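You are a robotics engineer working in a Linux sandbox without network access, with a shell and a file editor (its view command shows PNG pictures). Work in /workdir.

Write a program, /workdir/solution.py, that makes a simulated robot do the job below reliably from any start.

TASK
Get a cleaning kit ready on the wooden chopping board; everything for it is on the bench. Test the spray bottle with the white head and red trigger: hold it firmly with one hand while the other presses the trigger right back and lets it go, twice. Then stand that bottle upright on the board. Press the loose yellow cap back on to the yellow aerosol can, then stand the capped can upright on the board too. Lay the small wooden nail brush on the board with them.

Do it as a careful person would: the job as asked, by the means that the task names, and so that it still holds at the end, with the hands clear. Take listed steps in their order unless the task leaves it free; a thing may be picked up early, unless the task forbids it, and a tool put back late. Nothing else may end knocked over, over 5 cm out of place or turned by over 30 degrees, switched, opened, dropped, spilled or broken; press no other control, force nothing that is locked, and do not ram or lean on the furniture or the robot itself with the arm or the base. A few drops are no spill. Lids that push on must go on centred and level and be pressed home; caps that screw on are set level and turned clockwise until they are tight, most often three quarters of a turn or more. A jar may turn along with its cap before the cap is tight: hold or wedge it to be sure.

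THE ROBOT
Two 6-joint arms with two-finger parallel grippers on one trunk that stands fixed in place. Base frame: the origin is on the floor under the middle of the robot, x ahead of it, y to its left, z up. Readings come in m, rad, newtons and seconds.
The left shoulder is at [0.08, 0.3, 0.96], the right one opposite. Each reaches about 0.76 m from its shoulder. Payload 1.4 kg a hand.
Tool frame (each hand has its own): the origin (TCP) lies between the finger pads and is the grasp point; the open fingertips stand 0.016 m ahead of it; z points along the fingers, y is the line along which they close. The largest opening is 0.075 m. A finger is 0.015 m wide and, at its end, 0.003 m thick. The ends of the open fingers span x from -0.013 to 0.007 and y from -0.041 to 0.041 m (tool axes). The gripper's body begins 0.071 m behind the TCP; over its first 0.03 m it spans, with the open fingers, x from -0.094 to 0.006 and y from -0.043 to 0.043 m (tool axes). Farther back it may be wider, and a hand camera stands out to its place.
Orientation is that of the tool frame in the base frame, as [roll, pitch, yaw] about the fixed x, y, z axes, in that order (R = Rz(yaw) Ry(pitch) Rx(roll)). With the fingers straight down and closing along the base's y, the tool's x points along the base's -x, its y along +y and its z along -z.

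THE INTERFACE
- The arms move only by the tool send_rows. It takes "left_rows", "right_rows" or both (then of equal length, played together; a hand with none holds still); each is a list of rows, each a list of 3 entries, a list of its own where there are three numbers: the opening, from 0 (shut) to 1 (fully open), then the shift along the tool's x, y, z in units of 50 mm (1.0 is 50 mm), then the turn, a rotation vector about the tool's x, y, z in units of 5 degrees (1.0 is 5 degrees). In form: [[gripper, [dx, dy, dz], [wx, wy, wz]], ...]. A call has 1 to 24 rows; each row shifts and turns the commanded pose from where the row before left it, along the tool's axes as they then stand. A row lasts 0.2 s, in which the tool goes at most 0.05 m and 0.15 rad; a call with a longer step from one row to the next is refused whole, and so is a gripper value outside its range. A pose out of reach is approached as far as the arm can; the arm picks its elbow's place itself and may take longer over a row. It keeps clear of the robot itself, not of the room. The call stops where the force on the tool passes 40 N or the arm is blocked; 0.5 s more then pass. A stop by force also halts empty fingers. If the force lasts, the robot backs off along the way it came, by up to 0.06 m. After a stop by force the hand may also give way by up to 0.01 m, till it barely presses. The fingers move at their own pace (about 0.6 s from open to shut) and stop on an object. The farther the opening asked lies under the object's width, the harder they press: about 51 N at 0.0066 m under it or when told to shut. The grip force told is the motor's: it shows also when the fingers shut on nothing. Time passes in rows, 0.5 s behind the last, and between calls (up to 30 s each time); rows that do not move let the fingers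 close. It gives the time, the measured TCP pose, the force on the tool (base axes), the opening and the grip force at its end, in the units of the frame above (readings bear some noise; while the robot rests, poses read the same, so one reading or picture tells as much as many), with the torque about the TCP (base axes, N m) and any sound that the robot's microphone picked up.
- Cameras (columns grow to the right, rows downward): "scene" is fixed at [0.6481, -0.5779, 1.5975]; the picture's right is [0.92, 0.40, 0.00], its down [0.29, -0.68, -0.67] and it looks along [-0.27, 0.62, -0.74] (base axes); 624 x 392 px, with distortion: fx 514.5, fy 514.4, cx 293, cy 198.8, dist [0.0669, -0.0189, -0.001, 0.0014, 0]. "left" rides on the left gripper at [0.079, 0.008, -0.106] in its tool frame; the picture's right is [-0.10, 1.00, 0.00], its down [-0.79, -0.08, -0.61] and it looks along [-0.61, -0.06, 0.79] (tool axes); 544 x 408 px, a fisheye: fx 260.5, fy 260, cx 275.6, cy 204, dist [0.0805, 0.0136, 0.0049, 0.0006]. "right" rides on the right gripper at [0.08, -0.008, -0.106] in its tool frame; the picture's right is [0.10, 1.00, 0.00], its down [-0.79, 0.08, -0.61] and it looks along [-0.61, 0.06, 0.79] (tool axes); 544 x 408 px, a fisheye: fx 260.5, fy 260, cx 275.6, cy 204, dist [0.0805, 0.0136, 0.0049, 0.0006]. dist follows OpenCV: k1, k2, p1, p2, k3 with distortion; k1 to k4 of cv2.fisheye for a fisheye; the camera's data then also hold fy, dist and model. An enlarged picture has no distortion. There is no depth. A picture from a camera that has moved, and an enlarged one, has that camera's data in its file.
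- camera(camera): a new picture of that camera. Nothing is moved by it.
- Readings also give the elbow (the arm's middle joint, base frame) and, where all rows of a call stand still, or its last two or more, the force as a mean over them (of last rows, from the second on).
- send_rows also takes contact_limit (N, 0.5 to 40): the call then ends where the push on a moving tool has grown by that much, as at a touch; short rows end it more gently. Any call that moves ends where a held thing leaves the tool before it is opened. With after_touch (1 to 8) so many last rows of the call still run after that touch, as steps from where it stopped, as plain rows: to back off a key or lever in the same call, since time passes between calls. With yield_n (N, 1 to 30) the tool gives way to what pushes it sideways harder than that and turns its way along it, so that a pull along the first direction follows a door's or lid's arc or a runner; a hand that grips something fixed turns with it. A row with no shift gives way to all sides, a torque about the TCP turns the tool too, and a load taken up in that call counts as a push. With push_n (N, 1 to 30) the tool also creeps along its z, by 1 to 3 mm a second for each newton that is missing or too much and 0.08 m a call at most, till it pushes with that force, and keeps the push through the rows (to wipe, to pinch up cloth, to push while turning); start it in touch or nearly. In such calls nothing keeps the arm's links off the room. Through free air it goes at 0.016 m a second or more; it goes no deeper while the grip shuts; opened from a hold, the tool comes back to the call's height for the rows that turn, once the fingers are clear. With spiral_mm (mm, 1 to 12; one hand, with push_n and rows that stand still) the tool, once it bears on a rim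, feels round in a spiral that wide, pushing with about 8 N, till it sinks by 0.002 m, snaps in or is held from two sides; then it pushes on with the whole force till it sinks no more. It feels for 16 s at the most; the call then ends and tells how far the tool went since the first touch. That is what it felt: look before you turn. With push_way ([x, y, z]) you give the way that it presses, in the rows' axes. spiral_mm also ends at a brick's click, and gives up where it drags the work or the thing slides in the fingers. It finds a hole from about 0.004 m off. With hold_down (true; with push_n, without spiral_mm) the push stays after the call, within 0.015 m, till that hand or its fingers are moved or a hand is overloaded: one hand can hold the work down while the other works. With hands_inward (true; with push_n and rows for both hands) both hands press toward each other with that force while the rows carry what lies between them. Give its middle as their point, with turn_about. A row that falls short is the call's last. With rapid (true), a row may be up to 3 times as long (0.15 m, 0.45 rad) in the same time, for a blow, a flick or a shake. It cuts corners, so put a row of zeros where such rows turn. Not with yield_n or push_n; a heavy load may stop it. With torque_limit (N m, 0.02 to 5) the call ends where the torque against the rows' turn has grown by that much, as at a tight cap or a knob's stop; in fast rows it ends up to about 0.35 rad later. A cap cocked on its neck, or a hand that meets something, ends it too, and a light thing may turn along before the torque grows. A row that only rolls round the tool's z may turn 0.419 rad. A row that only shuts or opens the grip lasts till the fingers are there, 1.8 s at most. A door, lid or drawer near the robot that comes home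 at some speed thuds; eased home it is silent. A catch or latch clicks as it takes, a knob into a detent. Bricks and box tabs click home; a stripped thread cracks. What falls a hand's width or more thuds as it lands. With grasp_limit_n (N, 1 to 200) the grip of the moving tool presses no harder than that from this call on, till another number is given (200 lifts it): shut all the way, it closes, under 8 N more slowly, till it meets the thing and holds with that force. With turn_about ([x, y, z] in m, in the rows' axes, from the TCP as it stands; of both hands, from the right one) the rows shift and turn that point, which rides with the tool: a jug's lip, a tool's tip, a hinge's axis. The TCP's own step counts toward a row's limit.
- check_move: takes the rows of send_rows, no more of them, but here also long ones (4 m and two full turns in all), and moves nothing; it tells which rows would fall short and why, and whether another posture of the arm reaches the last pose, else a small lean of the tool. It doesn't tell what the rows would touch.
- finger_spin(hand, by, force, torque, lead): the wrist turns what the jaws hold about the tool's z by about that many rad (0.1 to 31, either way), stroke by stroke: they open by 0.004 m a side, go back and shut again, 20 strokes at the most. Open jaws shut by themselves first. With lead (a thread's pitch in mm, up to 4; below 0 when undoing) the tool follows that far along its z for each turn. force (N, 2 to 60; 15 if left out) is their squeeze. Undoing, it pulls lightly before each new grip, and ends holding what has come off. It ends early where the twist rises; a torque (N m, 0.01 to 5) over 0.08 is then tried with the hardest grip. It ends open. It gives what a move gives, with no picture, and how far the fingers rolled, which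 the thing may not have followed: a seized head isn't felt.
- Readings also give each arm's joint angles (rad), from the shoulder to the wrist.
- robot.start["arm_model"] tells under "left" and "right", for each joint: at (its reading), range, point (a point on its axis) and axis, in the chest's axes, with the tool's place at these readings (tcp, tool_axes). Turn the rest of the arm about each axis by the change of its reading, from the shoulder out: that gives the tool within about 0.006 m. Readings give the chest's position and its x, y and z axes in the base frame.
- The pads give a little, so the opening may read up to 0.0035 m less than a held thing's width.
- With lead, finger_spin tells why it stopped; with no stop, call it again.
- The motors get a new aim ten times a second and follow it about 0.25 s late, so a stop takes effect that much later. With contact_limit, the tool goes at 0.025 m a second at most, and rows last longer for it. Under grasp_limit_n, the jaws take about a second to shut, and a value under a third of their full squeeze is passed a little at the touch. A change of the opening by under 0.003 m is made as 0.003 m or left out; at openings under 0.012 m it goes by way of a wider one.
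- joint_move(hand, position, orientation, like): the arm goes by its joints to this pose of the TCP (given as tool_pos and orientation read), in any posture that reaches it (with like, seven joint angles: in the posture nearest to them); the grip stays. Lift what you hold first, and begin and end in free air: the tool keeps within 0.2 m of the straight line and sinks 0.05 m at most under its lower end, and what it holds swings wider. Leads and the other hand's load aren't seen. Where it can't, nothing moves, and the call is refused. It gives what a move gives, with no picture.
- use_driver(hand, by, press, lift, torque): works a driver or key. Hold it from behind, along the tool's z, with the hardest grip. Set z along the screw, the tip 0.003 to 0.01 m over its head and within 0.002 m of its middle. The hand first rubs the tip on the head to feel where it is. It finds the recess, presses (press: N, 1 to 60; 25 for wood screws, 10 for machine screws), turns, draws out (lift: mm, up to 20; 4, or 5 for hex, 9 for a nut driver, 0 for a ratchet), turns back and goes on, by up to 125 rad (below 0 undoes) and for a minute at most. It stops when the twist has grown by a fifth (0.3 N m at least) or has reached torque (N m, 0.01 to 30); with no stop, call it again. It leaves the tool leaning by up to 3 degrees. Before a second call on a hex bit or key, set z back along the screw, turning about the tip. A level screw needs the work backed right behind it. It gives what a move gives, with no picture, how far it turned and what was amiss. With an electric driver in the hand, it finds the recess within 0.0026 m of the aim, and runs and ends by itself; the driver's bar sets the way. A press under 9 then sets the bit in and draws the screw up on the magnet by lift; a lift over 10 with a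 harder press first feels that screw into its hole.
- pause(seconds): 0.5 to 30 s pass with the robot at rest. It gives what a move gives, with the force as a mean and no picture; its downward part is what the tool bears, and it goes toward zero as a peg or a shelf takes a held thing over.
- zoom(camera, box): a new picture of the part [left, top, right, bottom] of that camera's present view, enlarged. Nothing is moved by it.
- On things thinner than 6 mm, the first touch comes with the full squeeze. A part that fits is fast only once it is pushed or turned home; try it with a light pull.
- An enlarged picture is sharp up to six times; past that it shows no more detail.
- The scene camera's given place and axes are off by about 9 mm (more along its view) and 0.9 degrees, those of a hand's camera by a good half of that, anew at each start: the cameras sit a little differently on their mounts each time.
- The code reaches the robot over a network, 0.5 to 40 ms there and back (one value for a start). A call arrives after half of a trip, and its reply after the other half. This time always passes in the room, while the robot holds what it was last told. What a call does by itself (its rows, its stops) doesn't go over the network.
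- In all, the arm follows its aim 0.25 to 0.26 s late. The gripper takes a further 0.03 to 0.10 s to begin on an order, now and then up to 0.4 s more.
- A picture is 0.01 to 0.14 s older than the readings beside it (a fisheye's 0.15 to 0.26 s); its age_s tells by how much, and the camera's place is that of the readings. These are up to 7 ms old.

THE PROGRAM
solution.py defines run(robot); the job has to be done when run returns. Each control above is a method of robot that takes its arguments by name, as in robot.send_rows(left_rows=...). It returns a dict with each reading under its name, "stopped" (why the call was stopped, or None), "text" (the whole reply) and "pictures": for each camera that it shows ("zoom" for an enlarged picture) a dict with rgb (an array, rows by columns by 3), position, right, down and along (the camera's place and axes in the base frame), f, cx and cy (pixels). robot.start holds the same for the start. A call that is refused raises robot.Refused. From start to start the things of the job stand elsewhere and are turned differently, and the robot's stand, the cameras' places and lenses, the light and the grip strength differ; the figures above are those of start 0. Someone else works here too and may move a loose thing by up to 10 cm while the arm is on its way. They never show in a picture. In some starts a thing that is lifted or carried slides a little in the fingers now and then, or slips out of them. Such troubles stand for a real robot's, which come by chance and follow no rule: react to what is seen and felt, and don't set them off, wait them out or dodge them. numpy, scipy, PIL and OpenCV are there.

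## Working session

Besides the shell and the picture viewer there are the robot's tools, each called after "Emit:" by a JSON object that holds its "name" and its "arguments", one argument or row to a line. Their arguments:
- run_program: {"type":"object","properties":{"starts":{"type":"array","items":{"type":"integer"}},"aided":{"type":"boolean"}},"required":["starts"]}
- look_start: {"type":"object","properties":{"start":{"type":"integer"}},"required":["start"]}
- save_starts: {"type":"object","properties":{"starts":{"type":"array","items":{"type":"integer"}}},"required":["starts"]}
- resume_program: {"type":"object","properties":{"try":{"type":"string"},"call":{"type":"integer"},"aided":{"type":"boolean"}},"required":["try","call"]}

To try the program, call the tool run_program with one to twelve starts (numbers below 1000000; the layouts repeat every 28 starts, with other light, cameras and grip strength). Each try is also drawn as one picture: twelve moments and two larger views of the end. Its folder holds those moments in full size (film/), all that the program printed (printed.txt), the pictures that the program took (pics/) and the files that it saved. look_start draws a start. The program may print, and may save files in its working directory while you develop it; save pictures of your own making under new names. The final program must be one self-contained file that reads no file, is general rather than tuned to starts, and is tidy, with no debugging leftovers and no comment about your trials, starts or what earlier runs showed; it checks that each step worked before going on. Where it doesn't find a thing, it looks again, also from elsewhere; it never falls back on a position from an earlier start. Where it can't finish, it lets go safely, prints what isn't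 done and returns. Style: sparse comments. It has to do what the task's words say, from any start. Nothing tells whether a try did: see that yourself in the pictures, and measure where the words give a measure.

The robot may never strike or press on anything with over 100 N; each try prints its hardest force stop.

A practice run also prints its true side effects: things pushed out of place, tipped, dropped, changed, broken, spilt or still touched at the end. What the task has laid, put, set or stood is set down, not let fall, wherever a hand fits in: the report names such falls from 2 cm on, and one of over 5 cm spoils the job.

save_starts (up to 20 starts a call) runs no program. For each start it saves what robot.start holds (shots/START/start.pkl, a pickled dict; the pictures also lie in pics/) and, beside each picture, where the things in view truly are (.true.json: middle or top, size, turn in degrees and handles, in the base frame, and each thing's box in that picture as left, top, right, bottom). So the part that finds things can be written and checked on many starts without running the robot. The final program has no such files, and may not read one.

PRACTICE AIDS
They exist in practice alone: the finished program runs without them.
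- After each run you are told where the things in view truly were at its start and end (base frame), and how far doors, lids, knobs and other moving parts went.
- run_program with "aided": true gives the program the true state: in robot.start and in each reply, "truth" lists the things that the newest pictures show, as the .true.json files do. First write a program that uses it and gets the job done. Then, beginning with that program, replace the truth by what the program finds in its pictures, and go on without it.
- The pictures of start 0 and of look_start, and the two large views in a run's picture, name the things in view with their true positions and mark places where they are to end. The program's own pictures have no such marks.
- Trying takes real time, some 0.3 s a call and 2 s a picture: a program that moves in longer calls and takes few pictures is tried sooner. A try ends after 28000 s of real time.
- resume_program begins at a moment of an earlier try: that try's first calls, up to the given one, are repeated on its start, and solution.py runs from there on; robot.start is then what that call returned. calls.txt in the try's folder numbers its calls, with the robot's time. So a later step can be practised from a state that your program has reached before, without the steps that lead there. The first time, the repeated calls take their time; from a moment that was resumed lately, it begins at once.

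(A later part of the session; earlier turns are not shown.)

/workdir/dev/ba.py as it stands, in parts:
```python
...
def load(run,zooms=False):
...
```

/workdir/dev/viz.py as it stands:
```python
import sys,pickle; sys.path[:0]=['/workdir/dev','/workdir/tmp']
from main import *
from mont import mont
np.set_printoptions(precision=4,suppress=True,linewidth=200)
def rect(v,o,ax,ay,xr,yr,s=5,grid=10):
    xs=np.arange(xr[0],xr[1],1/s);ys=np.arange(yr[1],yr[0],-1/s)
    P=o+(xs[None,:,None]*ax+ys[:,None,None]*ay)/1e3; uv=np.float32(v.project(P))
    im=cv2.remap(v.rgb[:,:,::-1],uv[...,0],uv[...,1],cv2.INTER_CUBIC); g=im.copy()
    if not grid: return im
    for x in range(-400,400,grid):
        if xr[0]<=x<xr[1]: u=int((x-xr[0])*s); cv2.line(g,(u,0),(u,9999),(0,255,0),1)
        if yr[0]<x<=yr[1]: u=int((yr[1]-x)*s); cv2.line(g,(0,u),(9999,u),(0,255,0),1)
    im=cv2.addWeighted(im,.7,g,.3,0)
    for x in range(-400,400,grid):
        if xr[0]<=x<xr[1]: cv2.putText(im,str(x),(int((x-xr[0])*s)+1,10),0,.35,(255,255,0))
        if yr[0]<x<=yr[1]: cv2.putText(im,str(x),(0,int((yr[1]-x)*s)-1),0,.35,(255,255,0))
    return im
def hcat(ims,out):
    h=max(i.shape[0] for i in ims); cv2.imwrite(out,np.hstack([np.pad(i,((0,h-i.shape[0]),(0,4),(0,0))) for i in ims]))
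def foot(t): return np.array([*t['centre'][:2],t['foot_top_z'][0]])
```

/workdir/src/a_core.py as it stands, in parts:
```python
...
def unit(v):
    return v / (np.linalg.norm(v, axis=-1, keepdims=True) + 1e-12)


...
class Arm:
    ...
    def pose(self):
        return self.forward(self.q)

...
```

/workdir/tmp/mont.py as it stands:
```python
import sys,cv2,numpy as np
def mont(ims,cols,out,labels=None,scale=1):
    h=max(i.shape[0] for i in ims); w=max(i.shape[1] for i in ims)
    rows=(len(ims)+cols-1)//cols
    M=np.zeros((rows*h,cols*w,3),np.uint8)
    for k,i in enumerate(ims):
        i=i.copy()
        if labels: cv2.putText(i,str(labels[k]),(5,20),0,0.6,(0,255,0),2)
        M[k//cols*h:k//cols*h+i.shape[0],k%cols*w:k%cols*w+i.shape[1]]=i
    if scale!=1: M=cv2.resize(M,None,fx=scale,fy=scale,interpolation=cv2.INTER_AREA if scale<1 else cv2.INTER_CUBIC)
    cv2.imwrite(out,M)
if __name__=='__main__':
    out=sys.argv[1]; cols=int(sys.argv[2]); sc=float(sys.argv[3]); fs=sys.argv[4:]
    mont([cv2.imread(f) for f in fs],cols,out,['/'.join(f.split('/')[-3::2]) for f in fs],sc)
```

```bash
cd /workdir; D=$(ls -d runs/* | tail -1); cat $D/out.txt; python3 - <<E
import sys; sys.path[:0]=['dev']
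from viz import *
d=pickle.load(open('$D/data.pkl','rb'));T=d['T'];V=[v for t,v in d['Z']];B=d['body']
b=foot(T['citrus spray bottle']);c=foot(T['wood polish can']);k=foot(T['can cap'])
side=lambda v,p:unit(np.cross(p-v.pose.p,Z))
hcat([rect(V[12],b,X,Z,(-45,65),(120,250),6),rect(V[9],b+[-.02,0,0],-Y,Z,(-20,20),(120,250),6),rect(V[14],b,X,Z,(-55,65),(-10,250),3),rect(V[16],k,side(V[16],k),Z,(-35,35),(-15,55),5),rect(V[15],c,side(V[15],c),Z,(-35,35),(-15,100),4)],'tmp/m0.png')
print(V[12].pose.p-b,V[9].pose.p-b,V[16].pose.p-k,V[14].pose.p-b)
E
```

```text
[-0.0004  0.0073  0.002   0.0544  0.0149  0.0423] [-0.0035 -0.0005  0.0051] [0.0728 0.2958 0.9587] [ 0.0011 -0.0042 -0.0006]
[-0.0015 -0.0018  0.0014  0.0812  0.004  -0.0229] [ 0.0042  0.0007 -0.0134] [ 0.0813 -0.2982  0.958 ] [-0.0005  0.0042 -0.0022]
[[-0.4, -1.4, -2.1]] play [-0.  -0.7 -0.6 -0.4  0.   0.9]
[[-0.5, -0.5, -0.3]] play [-4.9  1.  -0.4 -0.3 -1.7  1.4]
[[-1.0, -0.3, -0.7]] play [0.2 0.1 0.3 0.5 1.5 1.3]
[[0.6, 0.1, -1.6]] play [-0.3 -2.7  3.4  1.6  1.3 -1.8]
[[0.6, 0.1, 1.4]] play [ 2.2  2.3  0.4  0.1  2.2 -0.8]
[[-2.0, 0.4, -4.9]] play [2.  3.5 1.7 0.2 4.  0.3]
[[1.0, -0.7, -1.8]] play [ 0.5 -0.9  0.1  0.6  0.3  0.2]
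[[-2.0, -0.9, -3.7]] play [-3.6 -2.4  0.2  0.3 -1.3  2. ]
[[-0.1, -0.6, 0.9]] play [ 2.  -0.9  0.7  0.9 -1.  -0.6]
[[-0.0, -0.6, -1.9]] play [ 1.  -1.4  2.1  1.3  0.  -1.5]
[[0.5, -0.3, -1.2]] play [ 2.7  0.7  1.9  1.7  1.4 -1.1]
[[-1.3, -0.1, 4.1]] play [0. 0. 0. 0. 0. 0.]
[[-0.3, -0.4, -1.8]] play [ 3.5  0.7  2.6  2.1  1.2 -1.2]
[[0.1, -0.5, -3.0]] play [-0.5  0.3  1.3  1.5 -0.3 -2.6]
[[-0.5, -0.5, -2.9]] play [-0.7 -1.   1.   1.8  0.8 -4.9]
real 157
[-0.016   0.3743  0.1648] [-0.338  -0.0157  0.2094] [-0.175  -0.202   0.0708] [-0.0495  0.384   0.1402]
```

View /workdir/tmp/m0.png

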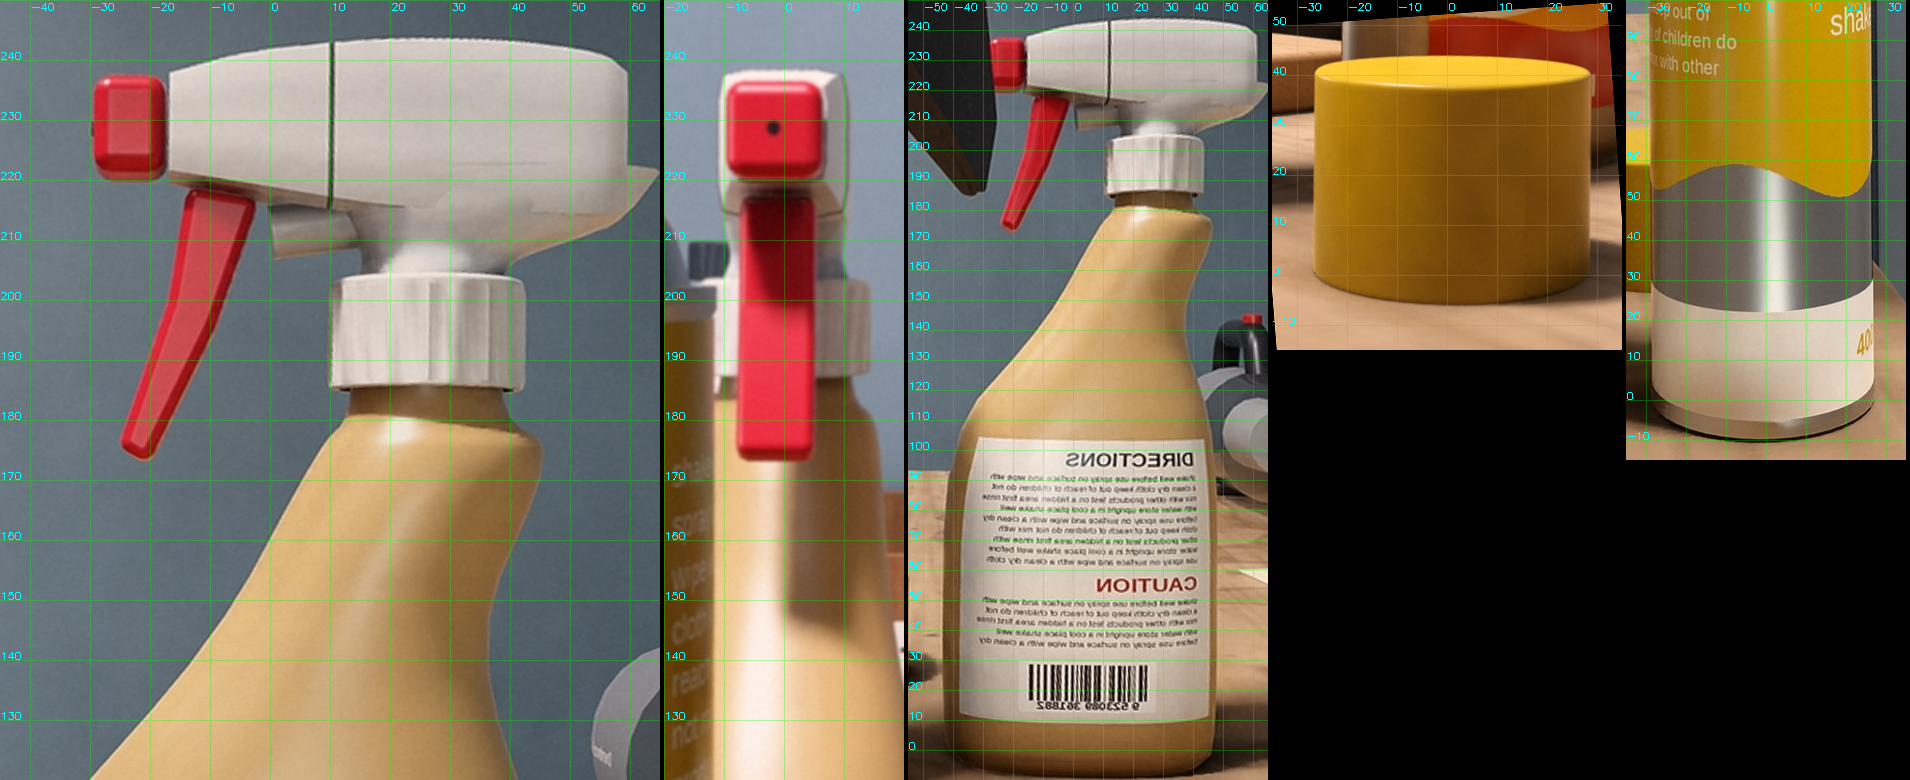

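```bash
cd /workdir && ls -la . src dev tmp runs | head -100 && cat src/a_core.py
```

```text
.:
total 44
drwxr-xr-x  9 agent agent 4096 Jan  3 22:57 .
drwxr-xr-x 22 root  root  4096 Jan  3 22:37 ..
drwxr-xr-x  3 agent agent 4096 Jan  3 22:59 dev
drwxr-xr-x  2 agent agent 4096 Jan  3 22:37 pics
drwxr-xr-x  9 agent agent 4096 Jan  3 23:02 runs
drwxr-xr-x 42 agent agent 4096 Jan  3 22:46 shots
-rw-r--r--  1 agent agent 2490 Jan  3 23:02 solution.py
drwxr-xr-x  2 agent agent 4096 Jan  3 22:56 src
drwxr-xr-x  3 agent agent 4096 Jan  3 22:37 start0
drwxr-xr-x  2 agent agent 4096 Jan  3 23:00 tmp

dev:
total 64
drwxr-xr-x 3 agent agent  4096 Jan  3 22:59 .
drwxr-xr-x 9 agent agent  4096 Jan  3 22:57 ..
drwxr-xr-x 2 agent agent  4096 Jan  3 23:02 __pycache__
-rw-r--r-- 1 agent agent  5687 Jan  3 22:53 ba.py
-rw-r--r-- 1 agent agent    40 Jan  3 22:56 build.sh
-rw-r--r-- 1 agent agent  1484 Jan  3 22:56 harness.py
-rw-r--r-- 1 agent agent  5531 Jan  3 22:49 lib.py
-rw-r--r-- 1 agent agent 22803 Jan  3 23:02 main.py
-rw-r--r-- 1 agent agent  1144 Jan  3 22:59 viz.py

runs:
total 36
drwxr-xr-x 9 agent agent 4096 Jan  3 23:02 .
drwxr-xr-x 9 agent agent 4096 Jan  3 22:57 ..
drwxr-xr-x 3 agent agent 4096 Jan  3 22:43 002_start1
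drwxr-xr-x 4 agent agent 4096 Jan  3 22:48 004_start10
drwxr-xr-x 4 agent agent 4096 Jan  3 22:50 005_start10
drwxr-xr-x 4 agent agent 4096 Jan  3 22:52 006_start3
drwxr-xr-x 4 agent agent 4096 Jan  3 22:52 006_start4
drwxr-xr-x 4 agent agent 4096 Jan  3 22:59 007_start4
drwxr-xr-x 4 agent agent 4096 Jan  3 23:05 008_start4

src:
total 36
drwxr-xr-x 2 agent agent  4096 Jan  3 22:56 .
drwxr-xr-x 9 agent agent  4096 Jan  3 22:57 ..
-rw-r--r-- 1 agent agent 17367 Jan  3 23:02 a_core.py
-rw-r--r-- 1 agent agent  5436 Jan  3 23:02 c_motion.py

tmp:
total 7936
drwxr-xr-x 2 agent agent    4096 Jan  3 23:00 .
drwxr-xr-x 9 agent agent    4096 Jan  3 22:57 ..
-rw-r--r-- 1 agent agent    1904 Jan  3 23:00 base.py
-rw-r--r-- 1 agent agent     610 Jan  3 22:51 kp.py
-rw-r--r-- 1 agent agent 1690954 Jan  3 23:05 m0.png
-rw-r--r-- 1 agent agent 1490221 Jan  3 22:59 m1.png
-rw-r--r-- 1 agent agent 4913940 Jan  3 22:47 m2.png
-rw-r--r-- 1 agent agent     753 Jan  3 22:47 mont.py
-rw-r--r-- 1 agent agent    2131 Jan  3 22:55 noise.py
-rw-r--r-- 1 agent agent    1585 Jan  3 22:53 ov.py
"""Gets the cleaning kit ready: tests the spray bottle, caps the can, and puts both and the brush on the board."""
import cv2
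import numpy as np
from scipy.linalg import block_diag
from scipy.sparse import coo_matrix
from scipy.sparse.csgraph import connected_components
from scipy.spatial.transform import Rotation

X, Y, Z = np.eye(3)


# ---------------------------------------------------------------- geometry

def unit(v):
    return v / (np.linalg.norm(v, axis=-1, keepdims=True) + 1e-12)


def turn(vector):
    return Rotation.from_rotvec(vector).as_matrix()


def turn_vector(matrix):
    return Rotation.from_matrix(matrix).as_rotvec()


def cross_matrix(v):
    return np.cross(np.eye(3), v[..., None, :])


def bearing(v):
    return np.degrees(np.arctan2(v[1], v[0]))


def wrap(degrees, period=360):
    return (degrees + period / 2) % period - period / 2


class Pose:
    def __init__(self, p=(0, 0, 0), R=np.eye(3)):
        self.p, self.R = np.array(p, float), np.array(R, float)

    def __matmul__(self, other):
        return Pose(self(other.p), self.R @ other.R)

    def __call__(self, points):
        return np.asarray(points) @ self.R.T + self.p

    def inverse(self):
        return Pose(-self.R.T @ self.p, self.R.T)

    def local(self, points):
        return (np.asarray(points) - self.p) @ self.R

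    def moved(self, shift, rotation=(0, 0, 0)):
        return Pose(self.p + shift, turn(rotation) @ self.R)

    def back(self, distance):
        return self.moved(-distance * self.R[:, 2])

    def toward(self, other, part):
        return self.moved(part * (other.p - self.p), part * turn_vector(other.R @ self.R.T))

    def gap(self, other):
        return np.linalg.norm(other.p - self.p), np.linalg.norm(turn_vector(other.R @ self.R.T))

    @property
    def yaw(self):
        return bearing(self.R[:, 0])

    @property
    def tilt(self):
        return np.degrees(np.arccos(np.clip(self.R[2, 2], -1, 1)))


def upright(p, yaw=0.0):
    return Pose(p, turn(Z * np.radians(yaw)))


def pointing(heading, dip, roll=0.0):
    """Tool axes for fingers that point along a heading and dip below the level (degrees)."""
    return turn(Z * np.radians(heading)) @ turn(Y * np.radians(90 + dip)) @ turn(Z * np.radians(roll))


# ---------------------------------------------------------------- arms

LINKS = np.array([[.02, 0, 0], [0, 0, .264], [-.06, 0, .245], [0, 0, .074], [0, 0, 0], [.0445, 0, .166]])
AXES = np.array([Z, Y, Y, Y, -X, Z])
LOWEST = np.array([-2.5, -1.53, .45, -1.53, -1.53, -2.05])
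HIGHEST = np.array([2.5, 2.05, 3.0, 1.53, 1.53, 2.05])
STIFFNESS = np.array([80, 80, 80, 10, 10, 10.])
FRICTION = np.array([.004, .010, .011, .008, .006, .006])  # how far a moving joint trails its aim
FULL_OPENING = .075


def chain(base, q):
    """Places and axes of the links, for any array of postures."""
    q = np.asarray(q)
    p, R, places, frames = base.p + np.zeros(q.shape[:-1] + (3,)), base.R, [], []
    for j, (K, link) in enumerate(zip(cross_matrix(AXES), LINKS)):
        angle = q[..., j, None, None]
        R = R @ (np.eye(3) + np.sin(angle) * K + (1 - np.cos(angle)) * (K @ K))
        places.append(p)
        frames.append(R)
        p = p + R @ link
    return places + [p], frames + [R]


def tool_pose(base, q):
    places, frames = chain(base, q)
    return Pose(places[-1], frames[-1])


def posture(base, tool):
    """Joint angles for a tool pose; out of reach, the elbow comes out straight."""
    tool = base.inverse() @ tool
    wrist = tool(-LINKS[5])
    swing = np.arctan2(wrist[1], wrist[0])
    c, s = np.cos(swing), np.sin(swing)
    x, _, z = tool.R.T @ [[c, -s, 0], [s, c, 0], [0, 0, 1]]
    dip = np.arctan2(-z[2], z[0])
    x0 = np.array([-np.sin(dip), 0, -np.cos(dip)])
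    out = np.hypot(*wrist[:2]) - LINKS[0, 0] - LINKS[3, 2] * np.cos(dip)
    up = wrist[2] + LINKS[3, 2] * np.sin(dip)
    upper, fore = np.linalg.norm(LINKS[1:3], axis=1)
    bend = np.arccos(np.clip((out ** 2 + up ** 2 - upper ** 2 - fore ** 2) / (2 * upper * fore), -1, 1))
    shoulder = np.arctan2(out, up) - np.arctan2(fore * np.sin(bend), upper + fore * np.cos(bend))
    elbow = bend - np.arctan2(LINKS[2, 0], LINKS[2, 2])
    return np.array([swing, shoulder, elbow, dip + np.pi / 2 - shoulder - elbow,
                     np.arcsin(np.clip(z[1], -1, 1)), np.arctan2(np.cross(x0, x) @ z, x0 @ x)])


def jacobian(base, q, point):
    places, frames = chain(base, q)
    axes = np.array([R @ axis for R, axis in zip(frames, AXES)])
    return np.c_[np.cross(axes, point - np.array(places[:6])), axes].T


class Arm:
    """One arm: its errors as far as they are known, its last readings, and what it holds."""

    # joint zeros, the camera's mount (shift, turn), the whole arm about its first tool position (shift, turn)
    ERROR_SPREAD = [.005] * 3 + [.045] * 3 + [.004, .004, .008] + [.006] * 3 + [.003] * 3 + [.006] * 3

    def __init__(self, name, start):
        self.name, self.side = name, 1 if name == "left" else -1
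        shoulder = np.array(start["arm_model"][name]["point"][0]) * [1, 1, 0]
        self.given_base = Pose(shoulder + np.round(start["chest position"], 2))
        self.read(start)
        self.command, self.opening = self.reading, 1.0
        self.anchor = self.reading.p
        self.anchor_by_joint = jacobian(self.given_base, posture(self.given_base, self.reading), self.anchor)[:3]
        self.play = np.zeros(6)
        self.set_errors(np.zeros(len(self.ERROR_SPREAD)))
        self.given_mount, self.pictures = Pose(), 0
        self.held, self.grasp = None, None

    def set_errors(self, errors):
        self.offsets, (mount_shift, mount_turn, shift, tilt) = errors[:6], errors[6:].reshape(4, 3)
        self.mount_error = Pose(mount_shift, turn(mount_turn))
        anchor = self.anchor + shift - self.anchor_by_joint @ self.offsets
        self.base = Pose(anchor, turn(tilt)) @ Pose(-self.anchor) @ self.given_base

    def read(self, reply):
        angles = reply[f"{self.name}_orientation"]
        self.reading = Pose(reply[f"{self.name}_tool_pos"], Rotation.from_euler("xyz", angles).as_matrix())
        self.width = reply[f"{self.name}_gripper_width"]

    def note_mount(self, camera):
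        self.pictures += 1
        self.given_mount = self.given_mount.toward(self.reading.inverse() @ camera, 1 / self.pictures)

    def forward(self, q):
        return tool_pose(self.base, q)

    def posture(self, pose):
        return posture(self.base, pose)

    def slack(self, q):
        """How far the nearest joint stays from its end; below zero the posture is out of reach."""
        return np.minimum(q - self.offsets - LOWEST, HIGHEST + self.offsets - q).min(axis=-1)

    def aim_for(self, q):
        return tool_pose(self.given_base, np.clip(q - self.offsets - self.play, LOWEST, HIGHEST))

    @property
    def aimed(self):
        return posture(self.given_base, self.command) + self.offsets + self.play

    @property
    def q(self):
        return posture(self.given_base, self.reading) + self.offsets + self.play

    @property
    def pose(self):
        return self.forward(self.q)

    @property
    def mount(self):
        return self.given_mount @ self.mount_error

    def lean(self, q, push=(0, 0, 0)):
        """How far the soft joints must be aimed past q to bear the load and give this push."""
        tool = self.forward(q)
        torque = jacobian(self.base, q, tool.p)[:3].T @ push
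        if self.held:
            middle = (tool @ self.grasp)(self.held.middle)
            torque = torque + jacobian(self.base, q, middle)[2] * self.held.weight
        return torque / STIFFNESS


# ---------------------------------------------------------------- cameras

class View:
    """A picture, with the lens and the best known pose of its camera."""

    def __init__(self, picture, arm=None):
        self.rgb, self.arm = np.ascontiguousarray(picture["rgb"]), arm
        axes = np.array([picture["right"], picture["down"], picture["along"]]).T
        self.given = self.pose = Pose(picture["position"], Rotation.from_matrix(axes).as_matrix())
        self.f = np.array([picture["f"], picture.get("fy", picture["f"])])
        self.centre = np.array([picture["cx"], picture["cy"]])
        self.fisheye = picture.get("model") == "fisheye"
        self.dist = np.array(picture.get("dist", np.zeros(5)), float)
        self.size = np.array(self.rgb.shape[1::-1])
        self.play = np.zeros(6)

    def update(self):
        """Places a hand's camera by the arm's errors; gives how its pose changes with them."""
        arm = self.arm
        q = posture(arm.given_base, self.given @ arm.given_mount.inverse()) + arm.offsets + self.play
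        self.pose = arm.forward(q) @ arm.mount
        by_play = jacobian(arm.base, q, self.pose.p)
        by_error = np.c_[by_play, block_diag(self.pose.R, self.pose.R), np.eye(6)]
        by_error[:3, :6] -= arm.anchor_by_joint
        by_error[:3, -3:] = cross_matrix(arm.anchor - self.pose.p)
        return by_play, by_error

    def project(self, points):
        x, y, z = np.moveaxis(self.pose.local(points), -1, 0)
        k = self.dist
        if self.fisheye:
            r = np.hypot(x, y) + 1e-12
            angle = np.minimum(np.arctan2(r, z), 1.7)
            scale = angle * np.polyval([*k[::-1], 1], angle ** 2) / r
            u, v = x * scale, y * scale
        else:
            x, y = x / np.maximum(z, .005), y / np.maximum(z, .005)
            r2 = np.minimum(x * x + y * y, 1)
            scale = 1 + r2 * (k[0] + r2 * (k[1] + r2 * k[4]))
            u = x * scale + 2 * k[2] * x * y + k[3] * (r2 + 2 * x * x)
            v = y * scale + 2 * k[3] * x * y + k[2] * (r2 + 2 * y * y)
        return np.stack([u, v], axis=-1) * self.f + self.centre

    def rays(self, pixels):
        """Lines of sight in the camera's own axes."""
        undistort = cv2.fisheye.undistortPoints if self.fisheye else cv2.undistortPoints
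        flat = undistort(((pixels - self.centre) / self.f)[:, None], np.eye(3), self.dist)[:, 0]
        return unit(np.c_[flat, np.ones(len(flat))])

    def find_features(self):
        grey = cv2.cvtColor(self.rgb, cv2.COLOR_RGB2GRAY)
        gripper = cv2.morphologyEx(np.uint8(self.rgb.max(axis=2) < 70), cv2.MORPH_OPEN, np.ones((5, 5)))
        gripper[:int(.4 * len(gripper))] = 0
        keys, marks = cv2.SIFT_create(1300, contrastThreshold=.012).detectAndCompute(
            grey, 1 - cv2.dilate(gripper, np.ones((13, 13))))
        if len(keys) < 2:
            keys, marks = [cv2.KeyPoint(*self.centre, 1)] * 2, np.ones((2, 128), np.float32)
        self.pixels = np.array([key.pt for key in keys]) - .25
        self.marks = np.sqrt(marks / marks.sum(axis=1, keepdims=True))
        self.sights = self.rays(self.pixels)


def best_pairs(likeness):
    j = likeness.argmax(axis=1)
    i = np.arange(len(j))
    second, first = np.partition(likeness, -2, axis=1)[:, -2:].T
    keep = (likeness.argmax(axis=0)[j] == i) & (1 - first < .64 * (1 - second)) & (first > .85)
    return i[keep], j[keep]


def match(a, b):
    likeness = a.marks @ b.marks.T
    planes = unit(np.cross(a.sights @ a.pose.R.T, b.pose.p - a.pose.p))
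    likeness[np.abs(np.float32(planes) @ np.float32(b.pose.R @ b.sights.T)) > .25] = 0
    i, j = best_pairs(likeness)
    keep = np.linalg.norm(a.pixels[i] - b.pixels[j], axis=1) > 2
    i, j = i[keep], j[keep]
    if len(i) >= 15:
        _, keep = cv2.findEssentialMat(a.sights[i, :2] / a.sights[i, 2:], b.sights[j, :2] / b.sights[j, 2:],
                                       np.eye(3), cv2.USAC_ACCURATE, .999, .005)
        if keep is not None and keep.sum() >= 15:
            return i[keep[:, 0] > 0], j[keep[:, 0] > 0]
    return i[:0], j[:0]


def sight_errors(points, places, axes, sights, f):
    """Misses in pixels, and how they change with the points and with the cameras' poses."""
    across = unit(np.cross(sights, Y))
    basis = f * np.stack([across, np.cross(sights, across)], axis=1) @ np.swapaxes(axes, -1, -2)
    depth = np.linalg.norm(points - places, axis=1)
    way = unit(points - places)
    miss = basis @ way[..., None]
    by_point = (basis - miss * way[:, None]) / depth[:, None, None]
    return miss, by_point, np.concatenate([-by_point, basis @ cross_matrix(way)], axis=2), depth


def sum_by(index, values, shape):
    total = np.zeros(shape + values.shape[1:])
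    np.add.at(total, index, values)
    return total


class Landmarks:
    """Points of the room seen by both hands. Adjusting them calibrates the joints and the cameras' mounts."""

    PLAY_SPREAD = np.full(6, .003)

    def __init__(self, views, arms):
        for view in views:
            view.find_features()
        first = np.cumsum([0] + [len(view.pixels) for view in views])
        links = np.hstack([np.array(match(views[a], views[b])) + first[[a, b], None]
                           for a in range(len(views)) for b in range(a)])
        labels = connected_components(coo_matrix((np.ones(links.shape[1]), links), (first[-1],) * 2), False)[1]
        used = np.bincount(labels)[labels] > 1
        if used.sum() < 300:
            raise Unfinished("too few landmarks to calibrate the arms by")
        seer = np.repeat(np.arange(len(views)), np.diff(first))[used]
        point = np.unique(labels[used], return_inverse=True)[1]
        points, miss, spread = self.adjust(views, arms, seer, point, np.vstack([v.sights for v in views])[used])
        sure = (np.bincount(point, miss < 1) >= 3) & (spread < .03)
        kept = sure[point] & (miss < 1)
        self.points, self.marks = points[point[kept]], np.vstack([v.marks for v in views])[used][kept]
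        self.cloud = points[sure & (spread < .005)]

    def adjust(self, views, arms, seer, point, sights):
        n, m, k = point.max() + 1, len(views), len(Arm.ERROR_SPREAD)
        spread = np.r_[Arm.ERROR_SPREAD * 2, np.tile(self.PLAY_SPREAD, m)]
        errors, points = np.zeros(len(spread)), None
        for step in range(28):
            by_error = np.zeros((m, 6, len(errors)))
            for i, view in enumerate(views):
                of_arm, own = k * arms.index(view.arm) + np.arange(k), 2 * k + 6 * i + np.arange(6)
                view.arm.set_errors(errors[of_arm])
                view.play = errors[own]
                by_error[i][:, own], by_error[i][:, of_arm] = view.update()
            by_error = by_error.reshape(6 * m, -1)
            places, axes = np.array([v.pose.p for v in views])[seer], np.array([v.pose.R for v in views])[seer]
            if points is None:
                way = axes @ sights[..., None]
                off_line = np.eye(3) - .997 * way @ way.mT
                points = np.linalg.solve(sum_by(point, off_line, (n,)),
                                         sum_by(point, off_line @ (places[..., None] + .7 * way), (n,)))[..., 0]
            miss, by_point, by_pose, depth = sight_errors(points[point], places, axes, sights, views[0].f[0])
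            scale = max(.7, 25 * .75 ** step)
            weight = 3 / (scale ** 2 + miss.mT @ miss)
            damping = 2 * np.eye(3) / depth[:, None, None] ** 2
            point_cov = np.linalg.inv(sum_by(point, weight * by_point.mT @ by_point + damping, (n,)))
            point_slope = sum_by(point, weight * by_point.mT @ miss, (n,))
            coupling = sum_by((point, seer), weight * by_pose.mT @ by_point, (n, m)).reshape(n, 6 * m, 3)
            gain = coupling @ point_cov
            curve = block_diag(*sum_by(seer, weight * by_pose.mT @ by_pose, (m,)))
            curve -= np.tensordot(gain, coupling, ([0, 2], [0, 2]))
            slope = sum_by(seer, weight * by_pose.mT @ miss, (m,)).ravel() - (gain @ point_slope).sum(axis=0)[:, 0]
            change = -np.linalg.solve(by_error.T @ curve @ by_error + np.diag(spread ** -2),
                                      by_error.T @ slope + errors / spread ** 2)
            shift = -(point_cov @ (point_slope + coupling.mT @ (by_error @ change)[:, None]))[..., 0]
            errors = errors + change
            points += shift / np.maximum(1, np.linalg.norm(shift, axis=1, keepdims=True) / .2)
        return points, np.linalg.norm(miss[..., 0], axis=1), np.sqrt(np.trace(point_cov, axis1=1, axis2=2))

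    def locate(self, view):
        """Corrects a new view for the joints' play."""
        view.update()
        view.find_features()
        expected = unit(view.pose.local(self.points))
        ahead = np.flatnonzero(expected[:, 2] > .4)
        if len(ahead) < 20:
            return
        likeness = view.marks @ self.marks[ahead].T
        likeness[np.float32(view.sights) @ np.float32(expected[ahead].T) < np.cos(.03)] = 0
        i = np.flatnonzero(likeness.max(axis=1) > .9)
        points = self.points[ahead[likeness[i].argmax(axis=1)]]
        if len(i) < 15:
            return
        for scale in (4, 2, 1, 1, .8, .8):
            by_play, _ = view.update()
            miss, _, by_pose, _ = sight_errors(points, view.pose.p, view.pose.R, view.sights[i], view.f[0])
            J, weight = by_pose @ by_play, 1 / (scale ** 2 + miss.mT @ miss)
            view.play = view.play - np.linalg.solve(
                (weight * J.mT @ J).sum(axis=0) + np.diag(self.PLAY_SPREAD ** -2),
                (weight * J.mT @ miss).sum(axis=0)[:, 0] + view.play / self.PLAY_SPREAD ** 2)
        view.update()


class Unfinished(Exception):
    """A step can't be done."""
```

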